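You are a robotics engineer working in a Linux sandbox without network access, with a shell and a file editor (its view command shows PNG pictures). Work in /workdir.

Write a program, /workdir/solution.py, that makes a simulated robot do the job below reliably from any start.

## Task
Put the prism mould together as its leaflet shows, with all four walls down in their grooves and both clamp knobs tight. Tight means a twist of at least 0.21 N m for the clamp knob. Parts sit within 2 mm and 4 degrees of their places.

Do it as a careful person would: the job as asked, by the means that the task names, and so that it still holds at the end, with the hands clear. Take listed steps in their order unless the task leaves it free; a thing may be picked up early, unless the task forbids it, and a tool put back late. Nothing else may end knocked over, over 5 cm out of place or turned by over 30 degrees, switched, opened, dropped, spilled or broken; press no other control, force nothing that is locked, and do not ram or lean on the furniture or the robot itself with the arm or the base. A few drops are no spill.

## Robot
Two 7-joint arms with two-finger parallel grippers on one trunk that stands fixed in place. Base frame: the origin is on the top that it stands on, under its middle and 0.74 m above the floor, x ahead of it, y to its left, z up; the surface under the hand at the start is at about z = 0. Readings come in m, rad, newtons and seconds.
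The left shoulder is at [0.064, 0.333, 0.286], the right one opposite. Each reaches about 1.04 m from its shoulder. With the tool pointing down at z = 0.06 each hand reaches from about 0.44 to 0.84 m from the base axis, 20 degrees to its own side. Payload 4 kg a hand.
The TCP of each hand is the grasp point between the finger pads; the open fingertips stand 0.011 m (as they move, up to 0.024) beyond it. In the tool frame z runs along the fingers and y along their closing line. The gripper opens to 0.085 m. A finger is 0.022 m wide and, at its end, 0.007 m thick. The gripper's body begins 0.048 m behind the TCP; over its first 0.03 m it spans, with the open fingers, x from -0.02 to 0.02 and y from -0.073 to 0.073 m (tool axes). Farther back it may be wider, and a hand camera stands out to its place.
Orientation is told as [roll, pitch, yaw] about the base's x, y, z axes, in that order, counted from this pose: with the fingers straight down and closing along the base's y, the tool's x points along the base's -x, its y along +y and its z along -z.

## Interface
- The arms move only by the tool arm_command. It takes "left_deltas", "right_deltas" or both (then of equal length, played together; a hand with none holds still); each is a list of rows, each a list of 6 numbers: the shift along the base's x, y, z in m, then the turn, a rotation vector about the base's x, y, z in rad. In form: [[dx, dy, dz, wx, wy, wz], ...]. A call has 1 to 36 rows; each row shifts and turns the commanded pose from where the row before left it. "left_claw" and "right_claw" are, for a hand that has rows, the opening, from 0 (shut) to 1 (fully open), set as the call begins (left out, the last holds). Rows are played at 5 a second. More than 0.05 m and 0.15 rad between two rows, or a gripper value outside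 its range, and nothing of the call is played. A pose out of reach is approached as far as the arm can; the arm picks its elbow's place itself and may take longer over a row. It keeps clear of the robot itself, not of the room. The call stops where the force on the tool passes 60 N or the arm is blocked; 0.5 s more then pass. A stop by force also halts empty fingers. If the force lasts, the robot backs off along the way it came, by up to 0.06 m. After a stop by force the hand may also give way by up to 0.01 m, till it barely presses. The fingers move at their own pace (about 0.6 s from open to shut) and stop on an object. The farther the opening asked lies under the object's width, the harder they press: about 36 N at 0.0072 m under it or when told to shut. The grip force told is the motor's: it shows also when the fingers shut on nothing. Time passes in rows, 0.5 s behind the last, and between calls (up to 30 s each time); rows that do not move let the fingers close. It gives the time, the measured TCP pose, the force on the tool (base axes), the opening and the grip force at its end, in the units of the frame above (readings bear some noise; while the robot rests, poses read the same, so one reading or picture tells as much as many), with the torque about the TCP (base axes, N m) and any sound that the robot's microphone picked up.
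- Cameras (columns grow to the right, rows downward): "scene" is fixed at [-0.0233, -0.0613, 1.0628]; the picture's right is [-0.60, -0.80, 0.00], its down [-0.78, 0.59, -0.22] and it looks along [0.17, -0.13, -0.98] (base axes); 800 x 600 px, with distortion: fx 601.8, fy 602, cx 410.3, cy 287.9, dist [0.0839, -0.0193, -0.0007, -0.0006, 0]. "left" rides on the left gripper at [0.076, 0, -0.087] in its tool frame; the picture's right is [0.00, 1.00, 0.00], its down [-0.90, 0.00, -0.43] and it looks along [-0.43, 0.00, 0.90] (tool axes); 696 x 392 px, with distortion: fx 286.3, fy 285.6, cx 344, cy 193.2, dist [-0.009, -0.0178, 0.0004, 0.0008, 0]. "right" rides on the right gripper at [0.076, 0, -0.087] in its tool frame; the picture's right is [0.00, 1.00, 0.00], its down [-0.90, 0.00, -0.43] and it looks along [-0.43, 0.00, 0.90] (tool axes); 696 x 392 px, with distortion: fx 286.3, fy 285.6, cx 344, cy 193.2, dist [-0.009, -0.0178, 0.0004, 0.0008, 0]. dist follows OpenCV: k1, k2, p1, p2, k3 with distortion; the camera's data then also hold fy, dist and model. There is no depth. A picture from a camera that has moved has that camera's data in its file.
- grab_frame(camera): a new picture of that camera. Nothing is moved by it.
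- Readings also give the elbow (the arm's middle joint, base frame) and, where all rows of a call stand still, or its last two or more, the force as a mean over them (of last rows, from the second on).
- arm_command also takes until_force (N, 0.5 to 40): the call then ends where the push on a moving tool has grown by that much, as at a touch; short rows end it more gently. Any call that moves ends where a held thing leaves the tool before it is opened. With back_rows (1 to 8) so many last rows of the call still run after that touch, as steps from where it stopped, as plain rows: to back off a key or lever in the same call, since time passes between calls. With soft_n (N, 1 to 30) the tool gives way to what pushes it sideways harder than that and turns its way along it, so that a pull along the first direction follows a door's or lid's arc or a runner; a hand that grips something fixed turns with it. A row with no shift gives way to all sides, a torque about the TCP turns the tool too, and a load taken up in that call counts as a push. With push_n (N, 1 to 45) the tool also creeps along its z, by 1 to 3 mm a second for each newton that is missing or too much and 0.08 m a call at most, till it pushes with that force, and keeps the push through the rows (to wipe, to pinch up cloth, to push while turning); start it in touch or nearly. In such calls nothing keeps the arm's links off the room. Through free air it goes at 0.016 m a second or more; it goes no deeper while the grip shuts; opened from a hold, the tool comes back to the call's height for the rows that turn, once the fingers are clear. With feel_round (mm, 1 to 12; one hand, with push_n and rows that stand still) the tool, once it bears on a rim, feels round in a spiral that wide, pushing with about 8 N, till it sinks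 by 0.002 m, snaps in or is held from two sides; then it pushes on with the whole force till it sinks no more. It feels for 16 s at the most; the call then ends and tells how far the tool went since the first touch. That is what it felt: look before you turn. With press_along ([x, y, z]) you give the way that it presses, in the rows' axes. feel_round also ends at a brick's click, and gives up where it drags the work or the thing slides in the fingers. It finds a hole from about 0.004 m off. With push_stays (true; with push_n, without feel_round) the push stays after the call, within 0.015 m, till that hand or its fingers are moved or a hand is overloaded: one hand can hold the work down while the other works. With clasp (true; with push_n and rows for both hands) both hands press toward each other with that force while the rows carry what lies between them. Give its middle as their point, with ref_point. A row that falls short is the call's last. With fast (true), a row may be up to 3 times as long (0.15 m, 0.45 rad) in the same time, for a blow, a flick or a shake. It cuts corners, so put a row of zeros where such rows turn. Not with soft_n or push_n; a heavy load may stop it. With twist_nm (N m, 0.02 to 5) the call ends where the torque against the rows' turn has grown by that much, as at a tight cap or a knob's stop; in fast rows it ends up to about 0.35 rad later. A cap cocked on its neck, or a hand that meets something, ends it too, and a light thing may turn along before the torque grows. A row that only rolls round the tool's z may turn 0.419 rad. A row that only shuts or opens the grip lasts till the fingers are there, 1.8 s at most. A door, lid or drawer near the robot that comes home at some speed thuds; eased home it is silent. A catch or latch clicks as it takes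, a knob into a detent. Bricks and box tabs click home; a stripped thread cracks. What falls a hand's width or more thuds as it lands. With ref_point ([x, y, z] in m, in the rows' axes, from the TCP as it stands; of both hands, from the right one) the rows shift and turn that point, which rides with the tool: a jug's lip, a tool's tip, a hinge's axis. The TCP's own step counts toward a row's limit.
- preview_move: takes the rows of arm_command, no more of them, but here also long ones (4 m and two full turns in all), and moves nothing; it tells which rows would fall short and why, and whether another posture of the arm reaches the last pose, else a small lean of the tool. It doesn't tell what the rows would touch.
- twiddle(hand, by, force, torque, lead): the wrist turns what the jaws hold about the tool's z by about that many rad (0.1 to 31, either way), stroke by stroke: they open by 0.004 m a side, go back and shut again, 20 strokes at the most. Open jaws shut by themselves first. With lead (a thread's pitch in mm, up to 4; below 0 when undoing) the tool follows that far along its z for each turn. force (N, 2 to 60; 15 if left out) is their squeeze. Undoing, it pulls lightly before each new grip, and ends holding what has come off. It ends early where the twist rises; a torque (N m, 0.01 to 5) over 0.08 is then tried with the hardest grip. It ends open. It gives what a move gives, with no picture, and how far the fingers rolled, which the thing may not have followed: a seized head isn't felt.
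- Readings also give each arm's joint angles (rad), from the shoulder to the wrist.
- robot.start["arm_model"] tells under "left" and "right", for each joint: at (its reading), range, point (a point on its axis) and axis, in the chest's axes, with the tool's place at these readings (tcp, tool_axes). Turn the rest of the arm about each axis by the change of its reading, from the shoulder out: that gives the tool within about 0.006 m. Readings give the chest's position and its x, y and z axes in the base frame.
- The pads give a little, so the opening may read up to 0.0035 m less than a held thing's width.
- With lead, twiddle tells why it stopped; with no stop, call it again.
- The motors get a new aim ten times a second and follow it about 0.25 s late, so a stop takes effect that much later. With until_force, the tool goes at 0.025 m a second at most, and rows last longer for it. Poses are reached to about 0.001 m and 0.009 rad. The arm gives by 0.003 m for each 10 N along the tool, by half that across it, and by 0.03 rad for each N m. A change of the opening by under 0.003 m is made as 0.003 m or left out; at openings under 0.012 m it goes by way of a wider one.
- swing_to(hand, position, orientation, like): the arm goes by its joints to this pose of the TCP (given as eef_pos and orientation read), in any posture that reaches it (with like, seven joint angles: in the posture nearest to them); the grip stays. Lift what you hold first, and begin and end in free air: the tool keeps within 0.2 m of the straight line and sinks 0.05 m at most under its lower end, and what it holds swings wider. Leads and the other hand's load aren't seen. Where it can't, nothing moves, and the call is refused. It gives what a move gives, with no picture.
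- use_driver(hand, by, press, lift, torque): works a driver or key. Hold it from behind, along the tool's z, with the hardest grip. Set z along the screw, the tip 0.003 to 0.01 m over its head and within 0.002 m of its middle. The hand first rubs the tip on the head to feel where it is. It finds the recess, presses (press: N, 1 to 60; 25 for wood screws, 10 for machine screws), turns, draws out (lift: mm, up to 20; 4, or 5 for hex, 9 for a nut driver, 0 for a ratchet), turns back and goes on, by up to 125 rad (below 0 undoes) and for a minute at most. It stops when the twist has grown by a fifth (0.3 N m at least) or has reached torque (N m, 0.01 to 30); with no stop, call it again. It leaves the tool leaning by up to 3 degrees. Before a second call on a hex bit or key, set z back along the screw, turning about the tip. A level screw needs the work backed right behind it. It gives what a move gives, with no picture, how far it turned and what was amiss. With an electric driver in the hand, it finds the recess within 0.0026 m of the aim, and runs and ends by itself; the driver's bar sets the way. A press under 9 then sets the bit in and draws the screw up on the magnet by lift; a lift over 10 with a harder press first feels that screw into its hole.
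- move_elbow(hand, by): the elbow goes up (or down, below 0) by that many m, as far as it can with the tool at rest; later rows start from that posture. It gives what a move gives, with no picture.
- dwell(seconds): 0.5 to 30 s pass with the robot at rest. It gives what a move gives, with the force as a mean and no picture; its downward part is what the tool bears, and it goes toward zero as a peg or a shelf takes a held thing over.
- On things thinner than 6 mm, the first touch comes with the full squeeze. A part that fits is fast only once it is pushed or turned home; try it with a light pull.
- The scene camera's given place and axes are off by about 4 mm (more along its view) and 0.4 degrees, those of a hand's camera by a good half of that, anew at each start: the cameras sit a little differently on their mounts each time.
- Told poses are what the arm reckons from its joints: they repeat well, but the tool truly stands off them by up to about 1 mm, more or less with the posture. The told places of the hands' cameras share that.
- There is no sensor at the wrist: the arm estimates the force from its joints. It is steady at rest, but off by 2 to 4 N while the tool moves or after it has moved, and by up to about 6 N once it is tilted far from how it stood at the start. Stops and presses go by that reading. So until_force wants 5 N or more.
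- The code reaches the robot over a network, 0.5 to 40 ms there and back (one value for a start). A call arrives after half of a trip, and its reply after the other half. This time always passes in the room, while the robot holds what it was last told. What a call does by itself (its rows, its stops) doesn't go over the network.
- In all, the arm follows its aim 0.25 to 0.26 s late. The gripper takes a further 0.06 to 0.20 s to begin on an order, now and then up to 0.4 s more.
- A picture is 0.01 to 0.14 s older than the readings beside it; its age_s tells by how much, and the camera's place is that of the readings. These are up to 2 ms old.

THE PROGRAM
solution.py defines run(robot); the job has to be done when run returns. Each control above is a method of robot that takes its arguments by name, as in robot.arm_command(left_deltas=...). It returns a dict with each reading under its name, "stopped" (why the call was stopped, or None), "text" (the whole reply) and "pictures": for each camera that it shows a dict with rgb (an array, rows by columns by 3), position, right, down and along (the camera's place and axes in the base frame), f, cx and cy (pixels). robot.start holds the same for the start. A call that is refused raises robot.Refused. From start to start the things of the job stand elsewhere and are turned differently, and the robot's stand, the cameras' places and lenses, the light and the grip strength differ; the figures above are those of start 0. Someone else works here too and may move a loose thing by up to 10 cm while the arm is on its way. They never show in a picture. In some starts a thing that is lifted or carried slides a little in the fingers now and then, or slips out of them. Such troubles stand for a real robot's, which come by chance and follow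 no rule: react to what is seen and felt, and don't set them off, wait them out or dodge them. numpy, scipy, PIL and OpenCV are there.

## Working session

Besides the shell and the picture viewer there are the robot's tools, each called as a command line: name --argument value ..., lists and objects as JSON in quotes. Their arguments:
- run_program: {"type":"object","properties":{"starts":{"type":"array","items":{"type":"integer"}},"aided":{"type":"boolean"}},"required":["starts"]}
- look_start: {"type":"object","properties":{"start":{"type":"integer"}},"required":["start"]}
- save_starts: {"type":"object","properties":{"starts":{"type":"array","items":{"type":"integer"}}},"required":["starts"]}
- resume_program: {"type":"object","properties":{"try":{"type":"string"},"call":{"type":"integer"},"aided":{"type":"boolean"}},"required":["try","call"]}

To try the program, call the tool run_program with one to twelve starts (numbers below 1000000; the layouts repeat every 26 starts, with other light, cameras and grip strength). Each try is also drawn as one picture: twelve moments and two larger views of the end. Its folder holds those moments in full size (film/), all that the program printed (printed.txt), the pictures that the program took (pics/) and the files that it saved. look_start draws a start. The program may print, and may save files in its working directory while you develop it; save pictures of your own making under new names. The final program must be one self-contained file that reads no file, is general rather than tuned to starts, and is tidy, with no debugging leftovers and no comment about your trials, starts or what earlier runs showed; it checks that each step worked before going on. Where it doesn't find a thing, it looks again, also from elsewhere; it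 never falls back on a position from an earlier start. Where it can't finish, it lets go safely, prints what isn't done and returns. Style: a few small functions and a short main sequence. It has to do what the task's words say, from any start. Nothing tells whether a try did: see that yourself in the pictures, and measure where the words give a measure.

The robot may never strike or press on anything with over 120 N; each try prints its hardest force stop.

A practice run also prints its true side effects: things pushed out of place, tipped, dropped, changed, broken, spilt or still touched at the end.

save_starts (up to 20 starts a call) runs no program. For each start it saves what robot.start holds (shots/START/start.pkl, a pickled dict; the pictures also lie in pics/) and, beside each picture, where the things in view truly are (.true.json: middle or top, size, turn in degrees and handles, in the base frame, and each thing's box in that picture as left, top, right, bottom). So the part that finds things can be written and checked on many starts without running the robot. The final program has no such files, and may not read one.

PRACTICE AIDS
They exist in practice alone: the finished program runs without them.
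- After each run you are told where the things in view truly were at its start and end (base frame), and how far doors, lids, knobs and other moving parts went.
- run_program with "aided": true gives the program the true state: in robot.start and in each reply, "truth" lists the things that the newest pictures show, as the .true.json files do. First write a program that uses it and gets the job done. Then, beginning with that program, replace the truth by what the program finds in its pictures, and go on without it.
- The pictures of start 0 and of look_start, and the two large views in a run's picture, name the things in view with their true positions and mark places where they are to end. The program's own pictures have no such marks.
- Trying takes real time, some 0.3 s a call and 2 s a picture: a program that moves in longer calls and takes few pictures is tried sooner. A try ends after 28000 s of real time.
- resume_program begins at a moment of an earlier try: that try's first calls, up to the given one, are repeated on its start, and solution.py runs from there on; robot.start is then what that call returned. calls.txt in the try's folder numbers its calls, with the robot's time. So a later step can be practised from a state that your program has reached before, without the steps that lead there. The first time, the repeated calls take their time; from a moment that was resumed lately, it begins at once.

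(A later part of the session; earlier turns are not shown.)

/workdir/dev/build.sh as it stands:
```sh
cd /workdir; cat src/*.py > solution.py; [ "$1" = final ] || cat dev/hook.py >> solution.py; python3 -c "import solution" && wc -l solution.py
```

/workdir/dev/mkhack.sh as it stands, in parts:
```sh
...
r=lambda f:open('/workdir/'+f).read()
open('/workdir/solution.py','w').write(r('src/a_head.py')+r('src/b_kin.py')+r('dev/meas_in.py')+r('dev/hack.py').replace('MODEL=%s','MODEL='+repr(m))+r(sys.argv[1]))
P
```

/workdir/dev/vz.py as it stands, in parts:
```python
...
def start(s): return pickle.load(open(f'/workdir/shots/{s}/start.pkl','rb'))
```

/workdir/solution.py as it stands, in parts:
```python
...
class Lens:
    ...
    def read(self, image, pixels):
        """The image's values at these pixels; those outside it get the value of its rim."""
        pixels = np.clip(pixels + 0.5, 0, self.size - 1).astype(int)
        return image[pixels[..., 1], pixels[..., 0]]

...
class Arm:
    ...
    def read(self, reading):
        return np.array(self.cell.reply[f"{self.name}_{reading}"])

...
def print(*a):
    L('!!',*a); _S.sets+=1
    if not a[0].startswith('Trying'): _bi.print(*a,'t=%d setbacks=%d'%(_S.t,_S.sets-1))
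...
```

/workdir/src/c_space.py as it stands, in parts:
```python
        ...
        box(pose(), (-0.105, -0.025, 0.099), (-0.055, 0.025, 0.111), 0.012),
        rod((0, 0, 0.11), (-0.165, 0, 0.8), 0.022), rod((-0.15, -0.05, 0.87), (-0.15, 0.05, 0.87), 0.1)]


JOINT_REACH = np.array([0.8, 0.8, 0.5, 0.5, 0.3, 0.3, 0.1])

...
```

run_program --starts '[250,251,276,234,236,238,240,242,244,246,248,254]' --aided false

```text
start 250: the program ran to its end; ended at 1243 s after 449 calls; force stops 0; side effects: none; picture: runs/032_start250/film.png
truly, at the start (base frame, m): grooved end plate middle [0.229, 0.008, 0.02], turned -149.0 degrees; grooved end plate middle [0.177, -0.064, 0.02], turned -129.0 degrees; mould wall middle [0.443, 0.339, 0.02], turned -30.0 degrees; mould wall middle [0.213, 0.409, 0.02], turned 61.0 degrees; mould wall middle [0.443, 0.472, 0.02], turned -76.0 degrees; mould wall middle [0.609, 0.308, 0.02], turned -73.0 degrees; clamp knob middle [0.044, -0.145, 0.012], turned 77.0 degrees; clamp knob middle [0.113, 0.135, 0.012], turned 166.0 degrees; prism mould base middle [0.343, 0.194, 0.014], turned -135.0 degrees; prism mould leaflet middle [0.576, -0.041, 0.133], turned -141.0 degrees; knob peg block middle [0.136, -0.173, 0.013], turned -138.0 degrees
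truly, at the end (base frame, m): grooved end plate middle [0.414, 0.265, 0.03], turned 45.0 degrees; grooved end plate middle [0.273, 0.124, 0.03], turned -135.0 degrees; mould wall middle [0.396, 0.141, 0.03], turned -135.0 degrees; mould wall middle [0.326, 0.211, 0.03], turned 45.0 degrees; mould wall middle [0.29, 0.247, 0.03], turned 45.0 degrees; mould wall middle [0.361, 0.176, 0.03], turned -135.0 degrees; clamp knob middle [0.269, 0.12, 0.047], turned 90.0 degrees; clamp knob middle [0.417, 0.269, 0.047], turned -128.0 degrees
The mould is assembled and both knobs are tight. t=1243 setbacks=2

start 251: the program ran to its end; ended at 1197 s after 416 calls; force stops 0; side effects: none; picture: runs/032_start251/film.png
truly, at the start (base frame, m): grooved end plate middle [0.339, 0.02, 0.02], turned -21.0 degrees; grooved end plate middle [0.545, 0.16, 0.02], turned 95.0 degrees; mould wall middle [0.708, 0.259, 0.02], turned -71.0 degrees; mould wall middle [0.843, 0.107, 0.02], turned 124.0 degrees; mould wall middle [0.635, -0.155, 0.02], turned 18.0 degrees; mould wall middle [0.793, -0.104, 0.02], turned 53.0 degrees; clamp knob middle [0.172, 0.119, 0.012], turned 172.0 degrees; clamp knob middle [0.099, -0.024, 0.012], turned -162.0 degrees; prism mould base middle [0.58, -0.005, 0.014], turned 180.0 degrees; prism mould leaflet middle [0.643, -0.329, 0.133], turned 177.0 degrees; knob peg block middle [0.232, 0.049, 0.013], turned 179.0 degrees
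truly, at the end (base frame, m): grooved end plate middle [0.68, -0.005, 0.03], turned 0.0 degrees; grooved end plate middle [0.48, -0.005, 0.03], turned -179.0 degrees; mould wall middle [0.58, -0.03, 0.03], turned -180.0 degrees; mould wall middle [0.58, 0.07, 0.03], turned 0.0 degrees; mould wall middle [0.58, -0.08, 0.03], turned 0.0 degrees; mould wall middle [0.58, 0.02, 0.03], turned -180.0 degrees; clamp knob middle [0.475, -0.005, 0.047], turned 52.0 degrees; clamp knob middle [0.685, -0.005, 0.047], turned 102.0 degrees
The mould is assembled and both knobs are tight. t=1196 setbacks=0

start 276: the program ran to its end; ended at 1168 s after 400 calls; force stops 0; side effects: none; picture: runs/032_start276/film.png
truly, at the start (base frame, m): grooved end plate middle [0.229, 0.008, 0.02], turned -149.0 degrees; grooved end plate middle [0.177, -0.064, 0.02], turned -129.0 degrees; mould wall middle [0.442, 0.339, 0.02], turned -30.0 degrees; mould wall middle [0.213, 0.409, 0.02], turned 61.0 degrees; mould wall middle [0.443, 0.472, 0.02], turned -76.0 degrees; mould wall middle [0.609, 0.308, 0.02], turned -73.0 degrees; clamp knob middle [0.044, -0.145, 0.012], turned 77.0 degrees; clamp knob middle [0.113, 0.135, 0.012], turned 166.0 degrees; prism mould leaflet middle [0.576, -0.041, 0.133], turned -141.0 degrees; prism mould base middle [0.343, 0.194, 0.014], turned -135.0 degrees; knob peg block middle [0.136, -0.173, 0.013], turned -138.0 degrees
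truly, at the end (base frame, m): grooved end plate middle [0.414, 0.265, 0.03], turned 45.0 degrees; grooved end plate middle [0.273, 0.124, 0.03], turned -135.0 degrees; mould wall middle [0.396, 0.142, 0.03], turned -135.0 degrees; mould wall middle [0.29, 0.247, 0.03], turned 45.0 degrees; mould wall middle [0.325, 0.212, 0.03], turned -135.0 degrees; mould wall middle [0.361, 0.176, 0.03], turned 45.0 degrees; clamp knob middle [0.417, 0.269, 0.047], turned 97.0 degrees; clamp knob middle [0.269, 0.12, 0.047], turned 91.0 degrees
The mould is assembled and both knobs are tight. t=1168 setbacks=0

start 234: the program ran to its end; ended at 1416 s after 524 calls; force stops 0; side effects: none; picture: runs/032_start234/film.png
truly, at the start (base frame, m): grooved end plate middle [0.249, -0.346, 0.02], turned 94.0 degrees; grooved end plate middle [0.141, -0.672, 0.02], turned -80.0 degrees; mould wall middle [0.228, -0.011, 0.02], turned 1.0 degrees; mould wall middle [0.37, 0.069, 0.02], turned 112.0 degrees; mould wall middle [0.236, 0.12, 0.02], turned -86.0 degrees; mould wall middle [0.148, 0.122, 0.02], turned 92.0 degrees; clamp knob middle [0.32, -0.427, 0.012], turned -8.0 degrees; clamp knob middle [0.101, -0.416, 0.012], turned 117.0 degrees; prism mould leaflet middle [0.568, -0.251, 0.133], turned -99.0 degrees; knob peg block middle [0.18, -0.459, 0.013], turned -85.0 degrees; mortar prism middle [0.6, 0.246, 0.02], turned -85.0 degrees; prism mould base middle [0.255, -0.17, 0.014], turned -90.0 degrees
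truly, at the end (base frame, m): grooved end plate middle [0.254, -0.071, 0.03], turned 90.0 degrees; grooved end plate middle [0.255, -0.27, 0.03], turned -90.0 degrees; mould wall middle [0.179, -0.172, 0.03], turned -90.0 degrees; mould wall middle [0.279, -0.171, 0.03], turned 90.0 degrees; mould wall middle [0.329, -0.171, 0.03], turned -90.0 degrees; mould wall middle [0.229, -0.17, 0.03], turned 90.0 degrees; clamp knob middle [0.255, -0.275, 0.047], turned 103.0 degrees
The mould is assembled and both knobs are tight. t=1415 setbacks=3

start 236: the program ran to its end; ended at 1252 s after 468 calls; force stops 0; side effects: none; picture: runs/032_start236/film.png
truly, at the start (base frame, m): grooved end plate middle [0.262, -0.353, 0.02], turned -77.0 degrees; grooved end plate middle [0.176, -0.572, 0.02], turned -167.0 degrees; mould wall middle [0.295, 0.229, 0.02], turned -86.0 degrees; mould wall middle [0.353, 0.041, 0.02], turned -173.0 degrees; mould wall middle [0.425, 0.187, 0.02], turned -180.0 degrees; mould wall middle [0.461, 0.064, 0.02], turned -93.0 degrees; clamp knob middle [0.402, -0.56, 0.012], turned 34.0 degrees; clamp knob middle [0.454, -0.313, 0.012], turned 23.0 degrees; prism mould leaflet middle [0.591, -0.16, 0.133], turned -89.0 degrees; knob peg block middle [0.312, -0.519, 0.013], turned -114.0 degrees; mortar prism middle [0.65, 0.296, 0.02], turned -85.0 degrees; prism mould base middle [0.305, -0.12, 0.014], turned -90.0 degrees
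truly, at the end (base frame, m): grooved end plate middle [0.305, -0.219, 0.03], turned -89.0 degrees; grooved end plate middle [0.305, -0.02, 0.03], turned 90.0 degrees; mould wall middle [0.231, -0.121, 0.03], turned 90.0 degrees; mould wall middle [0.331, -0.12, 0.03], turned 90.0 degrees; mould wall middle [0.38, -0.119, 0.03], turned 90.0 degrees; mould wall middle [0.281, -0.12, 0.03], turned -90.0 degrees; clamp knob middle [0.305, -0.225, 0.047], turned 50.0 degrees; clamp knob middle [0.305, -0.015, 0.047], turned -174.0 degrees; knob peg block middle [0.312, -0.519, 0.013], turned -114.0 degrees
The mould is assembled and both knobs are tight. t=1251 setbacks=2

start 238: the program ran to its end; ended at 1371 s after 502 calls; force stops 0; side effects: none; picture: runs/032_start238/film.png
truly, at the start (base frame, m): grooved end plate middle [0.371, -0.377, 0.02], turned 83.0 degrees; grooved end plate middle [0.431, -0.462, 0.02], turned 76.0 degrees; mould wall middle [0.124, -0.118, 0.02], turned -107.0 degrees; mould wall middle [0.299, 0.158, 0.02], turned 153.0 degrees; mould wall middle [0.33, 0.015, 0.02], turned -1.0 degrees; mould wall middle [0.447, 0.17, 0.02], turned 59.0 degrees; clamp knob middle [0.159, -0.288, 0.012], turned -104.0 degrees; clamp knob middle [0.167, -0.432, 0.012], turned 9.0 degrees; prism mould base middle [0.305, -0.17, 0.014], turned -90.0 degrees; knob peg block middle [0.305, -0.56, 0.013], turned -90.0 degrees; prism mould leaflet middle [0.64, -0.172, 0.133], turned -89.0 degrees
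truly, at the end (base frame, m): grooved end plate middle [0.305, -0.27, 0.03], turned -90.0 degrees; grooved end plate middle [0.305, -0.07, 0.03], turned 89.0 degrees; mould wall middle [0.23, -0.17, 0.03], turned 90.0 degrees; mould wall middle [0.33, -0.17, 0.03], turned 90.0 degrees; mould wall middle [0.38, -0.171, 0.03], turned -90.0 degrees; mould wall middle [0.28, -0.169, 0.03], turned 90.0 degrees; clamp knob middle [0.305, -0.275, 0.047], turned 1.0 degrees; clamp knob middle [0.305, -0.065, 0.047], turned -35.0 degrees; knob peg block middle [0.305, -0.56, 0.013], turned -90.0 degrees
The mould is assembled and both knobs are tight. t=1371 setbacks=2

start 240: the program ran to its end; ended at 1381 s after 508 calls; force stops 0; side effects: none; picture: runs/032_start240/film.png
truly, at the start (base frame, m): grooved end plate middle [0.198, -0.393, 0.02], turned -90.0 degrees; grooved end plate middle [0.236, -0.503, 0.02], turned -72.0 degrees; mould wall middle [0.076, -0.146, 0.02], turned -166.0 degrees; mould wall middle [0.21, 0.028, 0.02], turned -111.0 degrees; mould wall middle [0.31, 0.108, 0.02], turned 84.0 degrees; mould wall middle [0.426, 0.051, 0.02], turned 83.0 degrees; clamp knob middle [0.362, -0.707, 0.012], turned -37.0 degrees; clamp knob middle [0.399, -0.687, 0.012], turned 54.0 degrees; prism mould leaflet middle [0.608, -0.195, 0.133], turned -94.0 degrees; knob peg block middle [0.312, -0.651, 0.013], turned -101.0 degrees; mortar prism middle [0.65, 0.196, 0.02], turned -85.0 degrees; mortar prism middle [0.65, 0.258, 0.02], turned -92.0 degrees; prism mould base middle [0.305, -0.22, 0.014], turned -90.0 degrees
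truly, at the end (base frame, m): grooved end plate middle [0.305, -0.12, 0.03], turned 90.0 degrees; grooved end plate middle [0.306, -0.32, 0.03], turned -90.0 degrees; mould wall middle [0.231, -0.221, 0.03], turned -90.0 degrees; mould wall middle [0.33, -0.22, 0.03], turned -90.0 degrees; mould wall middle [0.281, -0.22, 0.03], turned 90.0 degrees; mould wall middle [0.381, -0.22, 0.03], turned 90.0 degrees; clamp knob middle [0.305, -0.115, 0.047], turned -41.0 degrees; clamp knob middle [0.305, -0.325, 0.047], turned 5.0 degrees; knob peg block middle [0.312, -0.651, 0.013], turned -101.0 degrees
The mould is assembled and both knobs are tight. t=1381 setbacks=3

start 242: the program ran to its end; ended at 1281 s after 469 calls; force stops 0; side effects: none; picture: runs/032_start242/film.png
truly, at the start (base frame, m): grooved end plate middle [0.129, -0.191, 0.02], turned -94.0 degrees; grooved end plate middle [0.376, -0.146, 0.02], turned -72.0 degrees; mould wall middle [0.255, 0.311, 0.02], turned 108.0 degrees; mould wall middle [0.363, 0.507, 0.02], turned -4.0 degrees; mould wall middle [0.428, 0.343, 0.02], turned -108.0 degrees; mould wall middle [0.134, 0.104, 0.02], turned 85.0 degrees; clamp knob middle [0.169, -0.343, 0.012], turned -166.0 degrees; clamp knob middle [0.177, -0.263, 0.012], turned 175.0 degrees; prism mould leaflet middle [0.635, 0.12, 0.133], turned -94.0 degrees; knob peg block middle [0.305, -0.31, 0.013], turned -90.0 degrees; mortar prism middle [0.65, 0.496, 0.02], turned -85.0 degrees; prism mould base middle [0.305, 0.08, 0.014], turned -90.0 degrees; mortar prism middle [0.65, 0.558, 0.02], turned -92.0 degrees; mortar prism middle [0.65, 0.62, 0.02], turned -87.0 degrees
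truly, at the end (base frame, m): grooved end plate middle [0.305, -0.02, 0.03], turned -90.0 degrees; grooved end plate middle [0.306, 0.18, 0.03], turned 90.0 degrees; mould wall middle [0.231, 0.08, 0.03], turned 90.0 degrees; mould wall middle [0.331, 0.079, 0.03], turned -90.0 degrees; mould wall middle [0.381, 0.08, 0.03], turned -90.0 degrees; mould wall middle [0.281, 0.08, 0.03], turned 90.0 degrees; clamp knob middle [0.305, -0.025, 0.047], turned -82.0 degrees; clamp knob middle [0.305, 0.185, 0.047], turned -41.0 degrees
The mould is assembled and both knobs are tight. t=1280 setbacks=3

start 244: the program ran to its end; ended at 1184 s after 423 calls; force stops 0; side effects: none; picture: runs/032_start244/film.png
truly, at the start (base frame, m): grooved end plate middle [0.315, -0.225, 0.02], turned 86.0 degrees; grooved end plate middle [0.401, -0.333, 0.02], turned -82.0 degrees; mould wall middle [0.122, 0.129, 0.02], turned 70.0 degrees; mould wall middle [0.325, 0.336, 0.02], turned -96.0 degrees; mould wall middle [0.268, 0.179, 0.02], turned 34.0 degrees; mould wall middle [0.452, 0.279, 0.02], turned 48.0 degrees; clamp knob middle [0.226, -0.462, 0.019], turned -87.0 degrees; clamp knob middle [0.458, -0.167, 0.012], turned 7.0 degrees; prism mould leaflet middle [0.638, 0.028, 0.133], turned -89.0 degrees; knob peg block middle [0.293, -0.437, 0.013], turned -69.0 degrees; prism mould base middle [0.305, -0.02, 0.014], turned -90.0 degrees
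truly, at the end (base frame, m): grooved end plate middle [0.305, -0.12, 0.03], turned -90.0 degrees; grooved end plate middle [0.305, 0.08, 0.03], turned 90.0 degrees; mould wall middle [0.23, -0.02, 0.03], turned 90.0 degrees; mould wall middle [0.281, -0.02, 0.03], turned 90.0 degrees; mould wall middle [0.331, -0.02, 0.03], turned -90.0 degrees; mould wall middle [0.381, -0.019, 0.03], turned -90.0 degrees; clamp knob middle [0.305, -0.125, 0.047], turned -84.0 degrees; clamp knob middle [0.305, 0.085, 0.047], turned 95.0 degrees
The mould is assembled and both knobs are tight. t=1183 setbacks=0

start 246: the program ran to its end; ended at 1160 s after 418 calls; force stops 0; side effects: none; picture: runs/032_start246/film.png
truly, at the start (base frame, m): grooved end plate middle [0.371, -0.213, 0.02], turned 2.0 degrees; grooved end plate middle [0.21, -0.475, 0.02], turned -76.0 degrees; mould wall middle [0.021, 0.222, 0.02], turned 10.0 degrees; mould wall middle [0.154, 0.417, 0.02], turned -177.0 degrees; mould wall middle [0.395, 0.074, 0.02], turned 83.0 degrees; mould wall middle [0.349, 0.316, 0.02], turned 56.0 degrees; clamp knob middle [0.104, -0.154, 0.012], turned 105.0 degrees; clamp knob middle [0.211, -0.25, 0.012], turned -161.0 degrees; prism mould leaflet middle [0.526, -0.013, 0.133], turned -90.0 degrees; knob peg block middle [0.255, -0.36, 0.013], turned -90.0 degrees; prism mould base middle [0.255, 0.03, 0.014], turned -90.0 degrees
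truly, at the end (base frame, m): grooved end plate middle [0.255, 0.13, 0.03], turned 90.0 degrees; grooved end plate middle [0.255, -0.07, 0.03], turned -90.0 degrees; mould wall middle [0.28, 0.03, 0.03], turned -90.0 degrees; mould wall middle [0.18, 0.031, 0.03], turned 90.0 degrees; mould wall middle [0.33, 0.03, 0.03], turned 90.0 degrees; mould wall middle [0.23, 0.03, 0.03], turned -90.0 degrees; clamp knob middle [0.255, 0.135, 0.047], turned 6.0 degrees; clamp knob middle [0.255, -0.075, 0.047], turned 48.0 degrees
The mould is assembled and both knobs are tight. t=1159 setbacks=0

start 248: the program ran to its end; ended at 1141 s after 402 calls; force stops 0; side effects: none; picture: runs/032_start248/film.png
truly, at the start (base frame, m): grooved end plate middle [0.279, -0.211, 0.02], turned 82.0 degrees; grooved end plate middle [0.29, -0.322, 0.02], turned -103.0 degrees; mould wall middle [0.426, 0.219, 0.02], turned 92.0 degrees; mould wall middle [0.129, -0.007, 0.02], turned 86.0 degrees; mould wall middle [0.359, 0.258, 0.02], turned 115.0 degrees; mould wall middle [0.234, 0.2, 0.02], turned 42.0 degrees; clamp knob middle [0.192, -0.421, 0.012], turned 163.0 degrees; clamp knob middle [0.138, -0.127, 0.012], turned 124.0 degrees; prism mould leaflet middle [0.591, -0.11, 0.133], turned -93.0 degrees; prism mould base middle [0.305, -0.02, 0.014], turned -90.0 degrees; knob peg block middle [0.305, -0.41, 0.013], turned -90.0 degrees; mortar prism middle [0.65, 0.396, 0.02], turned -85.0 degrees
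truly, at the end (base frame, m): grooved end plate middle [0.305, 0.08, 0.03], turned 90.0 degrees; grooved end plate middle [0.305, -0.12, 0.03], turned -90.0 degrees; mould wall middle [0.281, -0.02, 0.03], turned 90.0 degrees; mould wall middle [0.231, -0.021, 0.03], turned 90.0 degrees; mould wall middle [0.331, -0.02, 0.03], turned 90.0 degrees; mould wall middle [0.38, -0.021, 0.03], turned 90.0 degrees; clamp knob middle [0.305, 0.085, 0.047], turned 51.0 degrees; clamp knob middle [0.305, -0.125, 0.047], turned 54.0 degrees
The mould is assembled and both knobs are tight. t=1140 setbacks=0

start 254: the program ran to its end; ended at 1168 s after 403 calls; force stops 0; side effects: none; picture: runs/032_start254/film.png
truly, at the start (base frame, m): grooved end plate middle [0.383, -0.464, 0.02], turned 80.0 degrees; grooved end plate middle [0.222, -0.699, 0.02], turned -89.0 degrees; mould wall middle [0.214, 0.063, 0.02], turned -140.0 degrees; mould wall middle [0.464, -0.074, 0.02], turned -89.0 degrees; mould wall middle [0.418, 0.023, 0.02], turned -97.0 degrees; mould wall middle [0.096, -0.115, 0.02], turned 38.0 degrees; clamp knob middle [0.2, -0.513, 0.012], turned -125.0 degrees; clamp knob middle [0.443, -0.312, 0.012], turned 45.0 degrees; prism mould leaflet middle [0.599, -0.331, 0.133], turned -87.0 degrees; knob peg block middle [0.305, -0.61, 0.013], turned -90.0 degrees; prism mould base middle [0.305, -0.22, 0.014], turned -90.0 degrees
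truly, at the end (base frame, m): grooved end plate middle [0.305, -0.12, 0.03], turned 90.0 degrees; grooved end plate middle [0.305, -0.319, 0.03], turned -89.0 degrees; mould wall middle [0.281, -0.219, 0.03], turned -90.0 degrees; mould wall middle [0.38, -0.219, 0.03], turned -90.0 degrees; mould wall middle [0.33, -0.219, 0.03], turned -90.0 degrees; mould wall middle [0.23, -0.221, 0.03], turned 90.0 degrees; clamp knob middle [0.305, -0.325, 0.047], turned -125.0 degrees; clamp knob middle [0.305, -0.115, 0.047], turned 44.0 degrees; knob peg block middle [0.305, -0.61, 0.013], turned -90.0 degrees
The mould is assembled and both knobs are tight. t=1168 setbacks=0
```

```bash
cd /workdir/dev && ./sb 032; mkdir -p ../keep/src032 && cp ../src/*.py ../keep/src032/; ls ../runs/032_start234 ../runs/032_start234/film | head -40
```

```text
== 032_start234
99 end plate did not go in. |130 right arm did not get there: stopped (right hand): held thing left tool |346 left arm was stopped: stopped in row 3 (left hand): held thing left tool |524 The mould is assembled and both knobs are tight.
== 032_start236
251 left arm was stopped: stopped in row 4 (left hand): held thing left tool |292 left arm did not get there: stopped (left hand): held thing left tool |468 The mould is assembled and both knobs are tight.
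== 032_start238
91 right arm was stopped: stopped in row 2 (right hand): held thing left tool |253 right arm was stopped: stopped in row 4 (right hand): held thing left tool |502 The mould is assembled and both knobs are tight.
== 032_start240
83 right arm was stopped: stopped in row 3 (right hand): held thing left tool |134 end plate is not where it was. |361 right arm was stopped: stopped in row 4 (right hand): held thing left tool |508 The mould is assembled and both knobs are tight.
== 032_start242
81 right arm did not get there: stopped (right hand): held thing left tool |96 right arm was stopped: stopped in row 5 (right hand): held thing left tool |260 left arm did not get there: stopped (left hand): held thing left tool |469 The mould is assembled and both knobs are tight.
== 032_start244
423 The mould is assembled and both knobs are tight.
== 032_start246
418 The mould is assembled and both knobs are tight.
== 032_start248
402 The mould is assembled and both knobs are tight.
== 032_start250
78 end plate is not where it was. |225 left arm did not get there: stopped (left hand): held thing left tool |449 The mould is assembled and both knobs are tight.
== 032_start251
416 The mould is assembled and both knobs are tight.
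== 032_start254
403 The mould is assembled and both knobs are tight.
== 032_start276
400 The mould is assembled and both knobs are tight.
../runs/032_start234:
calls.txt
film
film.png
log.txt
pics
printed.txt
rec.pkl
solution.py
state.pkl

../runs/032_start234/film:
00_0s.png
01_38s.png
02_80s.png
03_118s.png
04_209s.png
05_305s.png
06_428s.png
07_594s.png
08_818s.png
09_1020s.png
10_1203s.png
11_1416s.png
```

View /workdir/runs/032_start234/film.png

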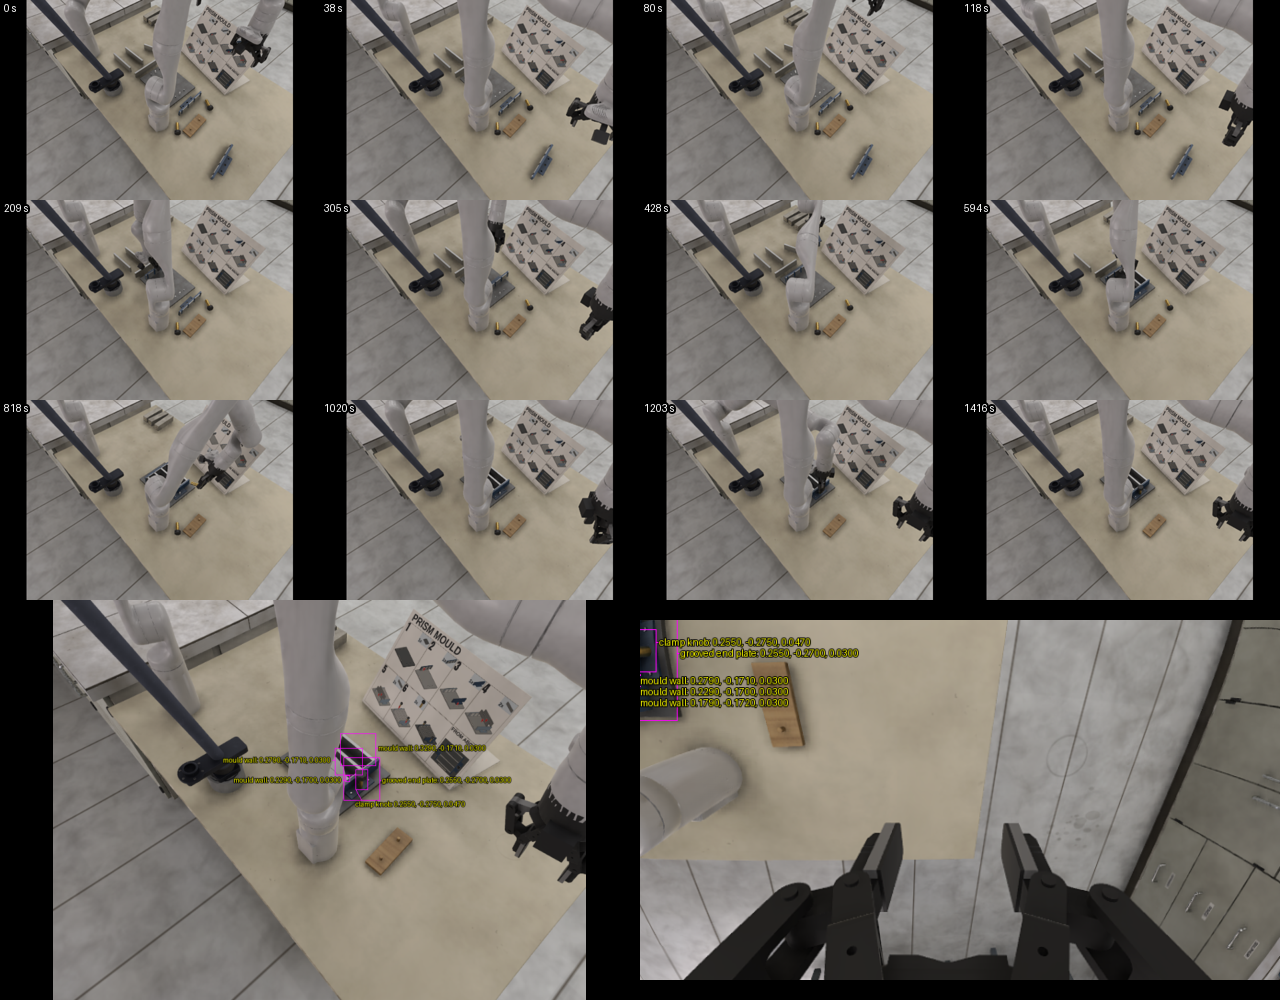

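```bash
cd /workdir/dev && grep -n "twiddle\|inserted\|!!" ../runs/032_start234/log.txt | cut -c1-190; ./lg 032_start234 80 135; ls ../runs/032_start234/pics | tail -8
```

```text
32: 99   230 !! Trying again: the end plate did not go in.
43:130   285 !! Trying again: the right arm did not get there: stopped (right hand): the held thing left the tool; the commanded pose is now the measured one.
65:188   399   inserted [-0.47  0.52  0.3  -4.31  0.83  3.86] [-1.2 -3.6 -4.8]
77:225   460   inserted [-0.16 -0.48  0.45  2.15  3.35 -0.07] [ 0.2  1.  -5.4]
88:257   527   inserted [-0.19 -0.15  0.07 -0.71  2.28 -3.28] [-1.3  0.6 -1.6]
100:292   598   inserted [ 0.1   0.38  1.62 -3.95 -0.64 -0.07] [ 0.   1.  -1.7]
113:328   668   inserted [-0.01  0.11  0.05  1.41 -1.81  1.59] [-0.4  0.3 -0.4]
119:346   702 !! Trying again: the left arm was stopped: stopped in row 3 (left hand): the held thing left the tool; the commanded pose is now the measured one.
132:380   770   inserted [-0.1  -0.39  0.07  1.23  1.02  0.38] [ 0.3 -0.3 -2.9]
151:438   884   inserted [-0.18  0.46  0.    2.98  0.57  0.37] [-2.4 -1.  -1. ]
153:441   948   twiddle 14.312 None [253.1 -65.3  88.9] [0.005, -0.005, -1.738]
154:443  1020   twiddle 15.708 None [253.2 -65.4  84.9] [-0.007, -0.005, -1.746]
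155:445  1072   twiddle 7.837 the twist at the wrist rose to the torque asked for [253.3 -65.2  82.8] [0.009, 0.005, 0.804]
156:447  1085   twiddle 0.017 the twist at the wrist rose to the torque asked for [253.1 -65.3  82.7] [0.002, 0.003, 0.665]
174:507  1202   inserted [-1.1   0.15  0.    0.52  4.86  0.67] [-0.9 -1.4  0.9]
176:510  1275   twiddle 16.057 None [ 254.7 -275.3   87.8] [-0.01, -0.014, -1.131]
177:512  1336   twiddle 12.741 None [ 254.9 -276.1   86.3] [-0.005, -0.007, -1.313]
178:514  1390   twiddle 8.744 the twist at the wrist rose to the torque asked for [ 254.7 -275.2   84.6] [-0.002, 0.009, 0.007]
179:516  1403   twiddle 0.017 the twist at the wrist rose to the torque asked for [ 256.4 -275.6   84. ] [-0.004, 0.009, -0.133]
180:524  1416 !! The mould is assembled and both knobs are tight.
 81 186 confirm 0.72 end plate at [140.2 -671.6 20. ] yaw -169.8 tilt 0.0
 84 193 width 0.0108 42.7
 87 194 inspect [0.14 0.4 -0.13 0.57 0.15 4.18] 0.0108 end plate at [140.2 -671.4 107.5] yaw -170.0 tilt 0.0
 91 202 inspect [0.09 -0. -0.13 -0.18 -0.72 1.52] 0.0108 end plate at [255.5 -71. 129.5] yaw -0.4 tilt 0.3
 95 208 inspect [-0.1 0.06 -0.01 -0.51 0.11 -0.61] 0.0108 end plate at [255.6 -70.8 54.9] yaw -0.3 tilt 0.3
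 95 208 base 0.45 base at [255.1 -170.4 5.2] yaw -90.2 tilt 0.0
 97 211 touch [-0. 0.42 18.92 1.17 -4.46 -1.97] [0.9 0.4 1.3]
 98 228 feel [0. -0.3 -0.4 1.51 54.02 21.37]
 99 230 touch [-0.4 -0.1 18.52 3.97 -0.92 2.64] [1. 2.2 -0.4]
 99 230 !! Trying again: the end plate did not go in.
103 236 inspect [0.17 0.02 6.38 -1.13 -55.54 1.4 ] 0.0108 end plate at [252.2 -72.2 127.6] yaw 2.0 tilt 0.0
107 244 inspect [0.02 -0. -0.13 -0. -0.81 -0.54] 0.0108 end plate at [574.5 82. 109.1] yaw -115.5 tilt 0.3
110 251 touch [0.01 -0.16 12.04 -3.59 -1.03 0.33] [-0.7 0.6 -4.9]
110 251 let go [580.05 79.73 0. ] [-0.03 0.11 0.04 -3.59 -1.03 0. ]
111 252 take right end plate [247.82 -346.52 20. ] grasp 1 tilt 12 [-0.1 0.49 -0. 2.45 0.09 0.4 0.09]
119 267 confirm 0.72 end plate at [248.1 -346. 20. ] yaw 4.0 tilt 0.0
123 273 confirm 0.79 end plate at [248.3 -346.2 20. ] yaw 3.9 tilt 0.0
126 280 width 0.0108 43.0
129 282 inspect [0.18 -0.13 -0.12 0.25 -0.26 0.76] 0.0108 end plate at [248. -346.3 106.9] yaw 3.8 tilt 0.1
130 285 swing_to ['heard: thud', 'stopped (right hand): the held thing left the tool; the commanded pose is now the measured one']
130 285 !! Trying again: the right arm did not get there: stopped (right hand): the held thing left the tool; the commanded pose is now the measured one.
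131 286 detect ['end plate'] 0 cpu 0.0
544_left.json
544_left.png
550_left.json
550_left.png
553_left.json
553_left.png
558_left.json
558_left.png
```

```bash
cd /workdir && python3 - <<'E'
import re,glob
p='src/b_kin.py'; s=open(p).read().rstrip('\n')+'\n'; open(p,'w').write(s)
p='src/c_space.py'; s=open(p).read()
s=s.replace("0.87), 0.1)]\n\n\nJOINT_REACH","0.87), 0.1)]\nJOINT_REACH"); open(p,'w').write(s)
E
sh dev/build.sh final; python3 - <<'E'
import ast,re,collections
s=open('/workdir/solution.py').read()
print('triple blank', [s[:m.start()].count('\n') for m in re.finditer(r'\n{4,}',s)])
print('long', collections.Counter(len(l)//10*10 for l in s.split('\n') if len(l)>120))
t=ast.parse(s)
names=collections.Counter(re.findall(r'[A-Za-z_]\w*',s))
for n in ast.walk(t):
    if isinstance(n,(ast.FunctionDef,ast.ClassDef)) and names[n.name]<2: print('unused',n.name)
    if isinstance(n,ast.Name) and isinstance(n.ctx,ast.Store) and names[n.id]<2: print('unused',n.id)
    if isinstance(n,ast.Attribute) and isinstance(n.ctx,ast.Store) and names[n.attr]<2: print('unused',n.attr)
fs=[(n.end_lineno-n.lineno+1,n.name) for n in ast.walk(t) if isinstance(n,ast.FunctionDef)]
print(len(fs),sorted(fs)[-10:])
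# unused locals / args
for n in ast.walk(t):
    if isinstance(n,ast.FunctionDef):
        loads={x.id for x in ast.walk(n) if isinstance(x,ast.Name) and isinstance(x.ctx,ast.Load)}
        st={x.id for x in ast.walk(n) if isinstance(x,ast.Name) and isinstance(x.ctx,ast.Store)}|{a.arg for a in n.args.args}
        if st-loads-{'_','self'}: print(n.name,st-loads-{'_','self'})
print([l for l in s.split('\n') if '#' in l])
E
sh dev/build.sh
```

```text
1609 solution.py
triple blank []
long Counter({120: 42, 130: 18, 140: 5, 160: 1})
154 [(19, 'route'), (20, 'best_transfer'), (22, 'candidates'), (22, 'edge_matches'), (22, 'insert'), (23, 'put'), (24, 'fit'), (24, 'look'), (25, 'solve'), (26, 'likeness')]
['# ---------------------------------------------------------------- rigid motions', '# ---------------------------------------------------------------- kinematics', '# ---------------------------------------------------------------- free space', '# ---------------------------------------------------------------- the things on the table', '# Ranges of log brightness and of log yellowness, both counted from those of the table.', '# ---------------------------------------------------------------- pictures', '# ---------------------------------------------------------------- one arm', '# ---------------------------------------------------------------- what is where', '# ---------------------------------------------------------------- choosing arm, grasp and destination', '# ---------------------------------------------------------------- taking and putting', '# ---------------------------------------------------------------- the job']
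1675 solution.py
```

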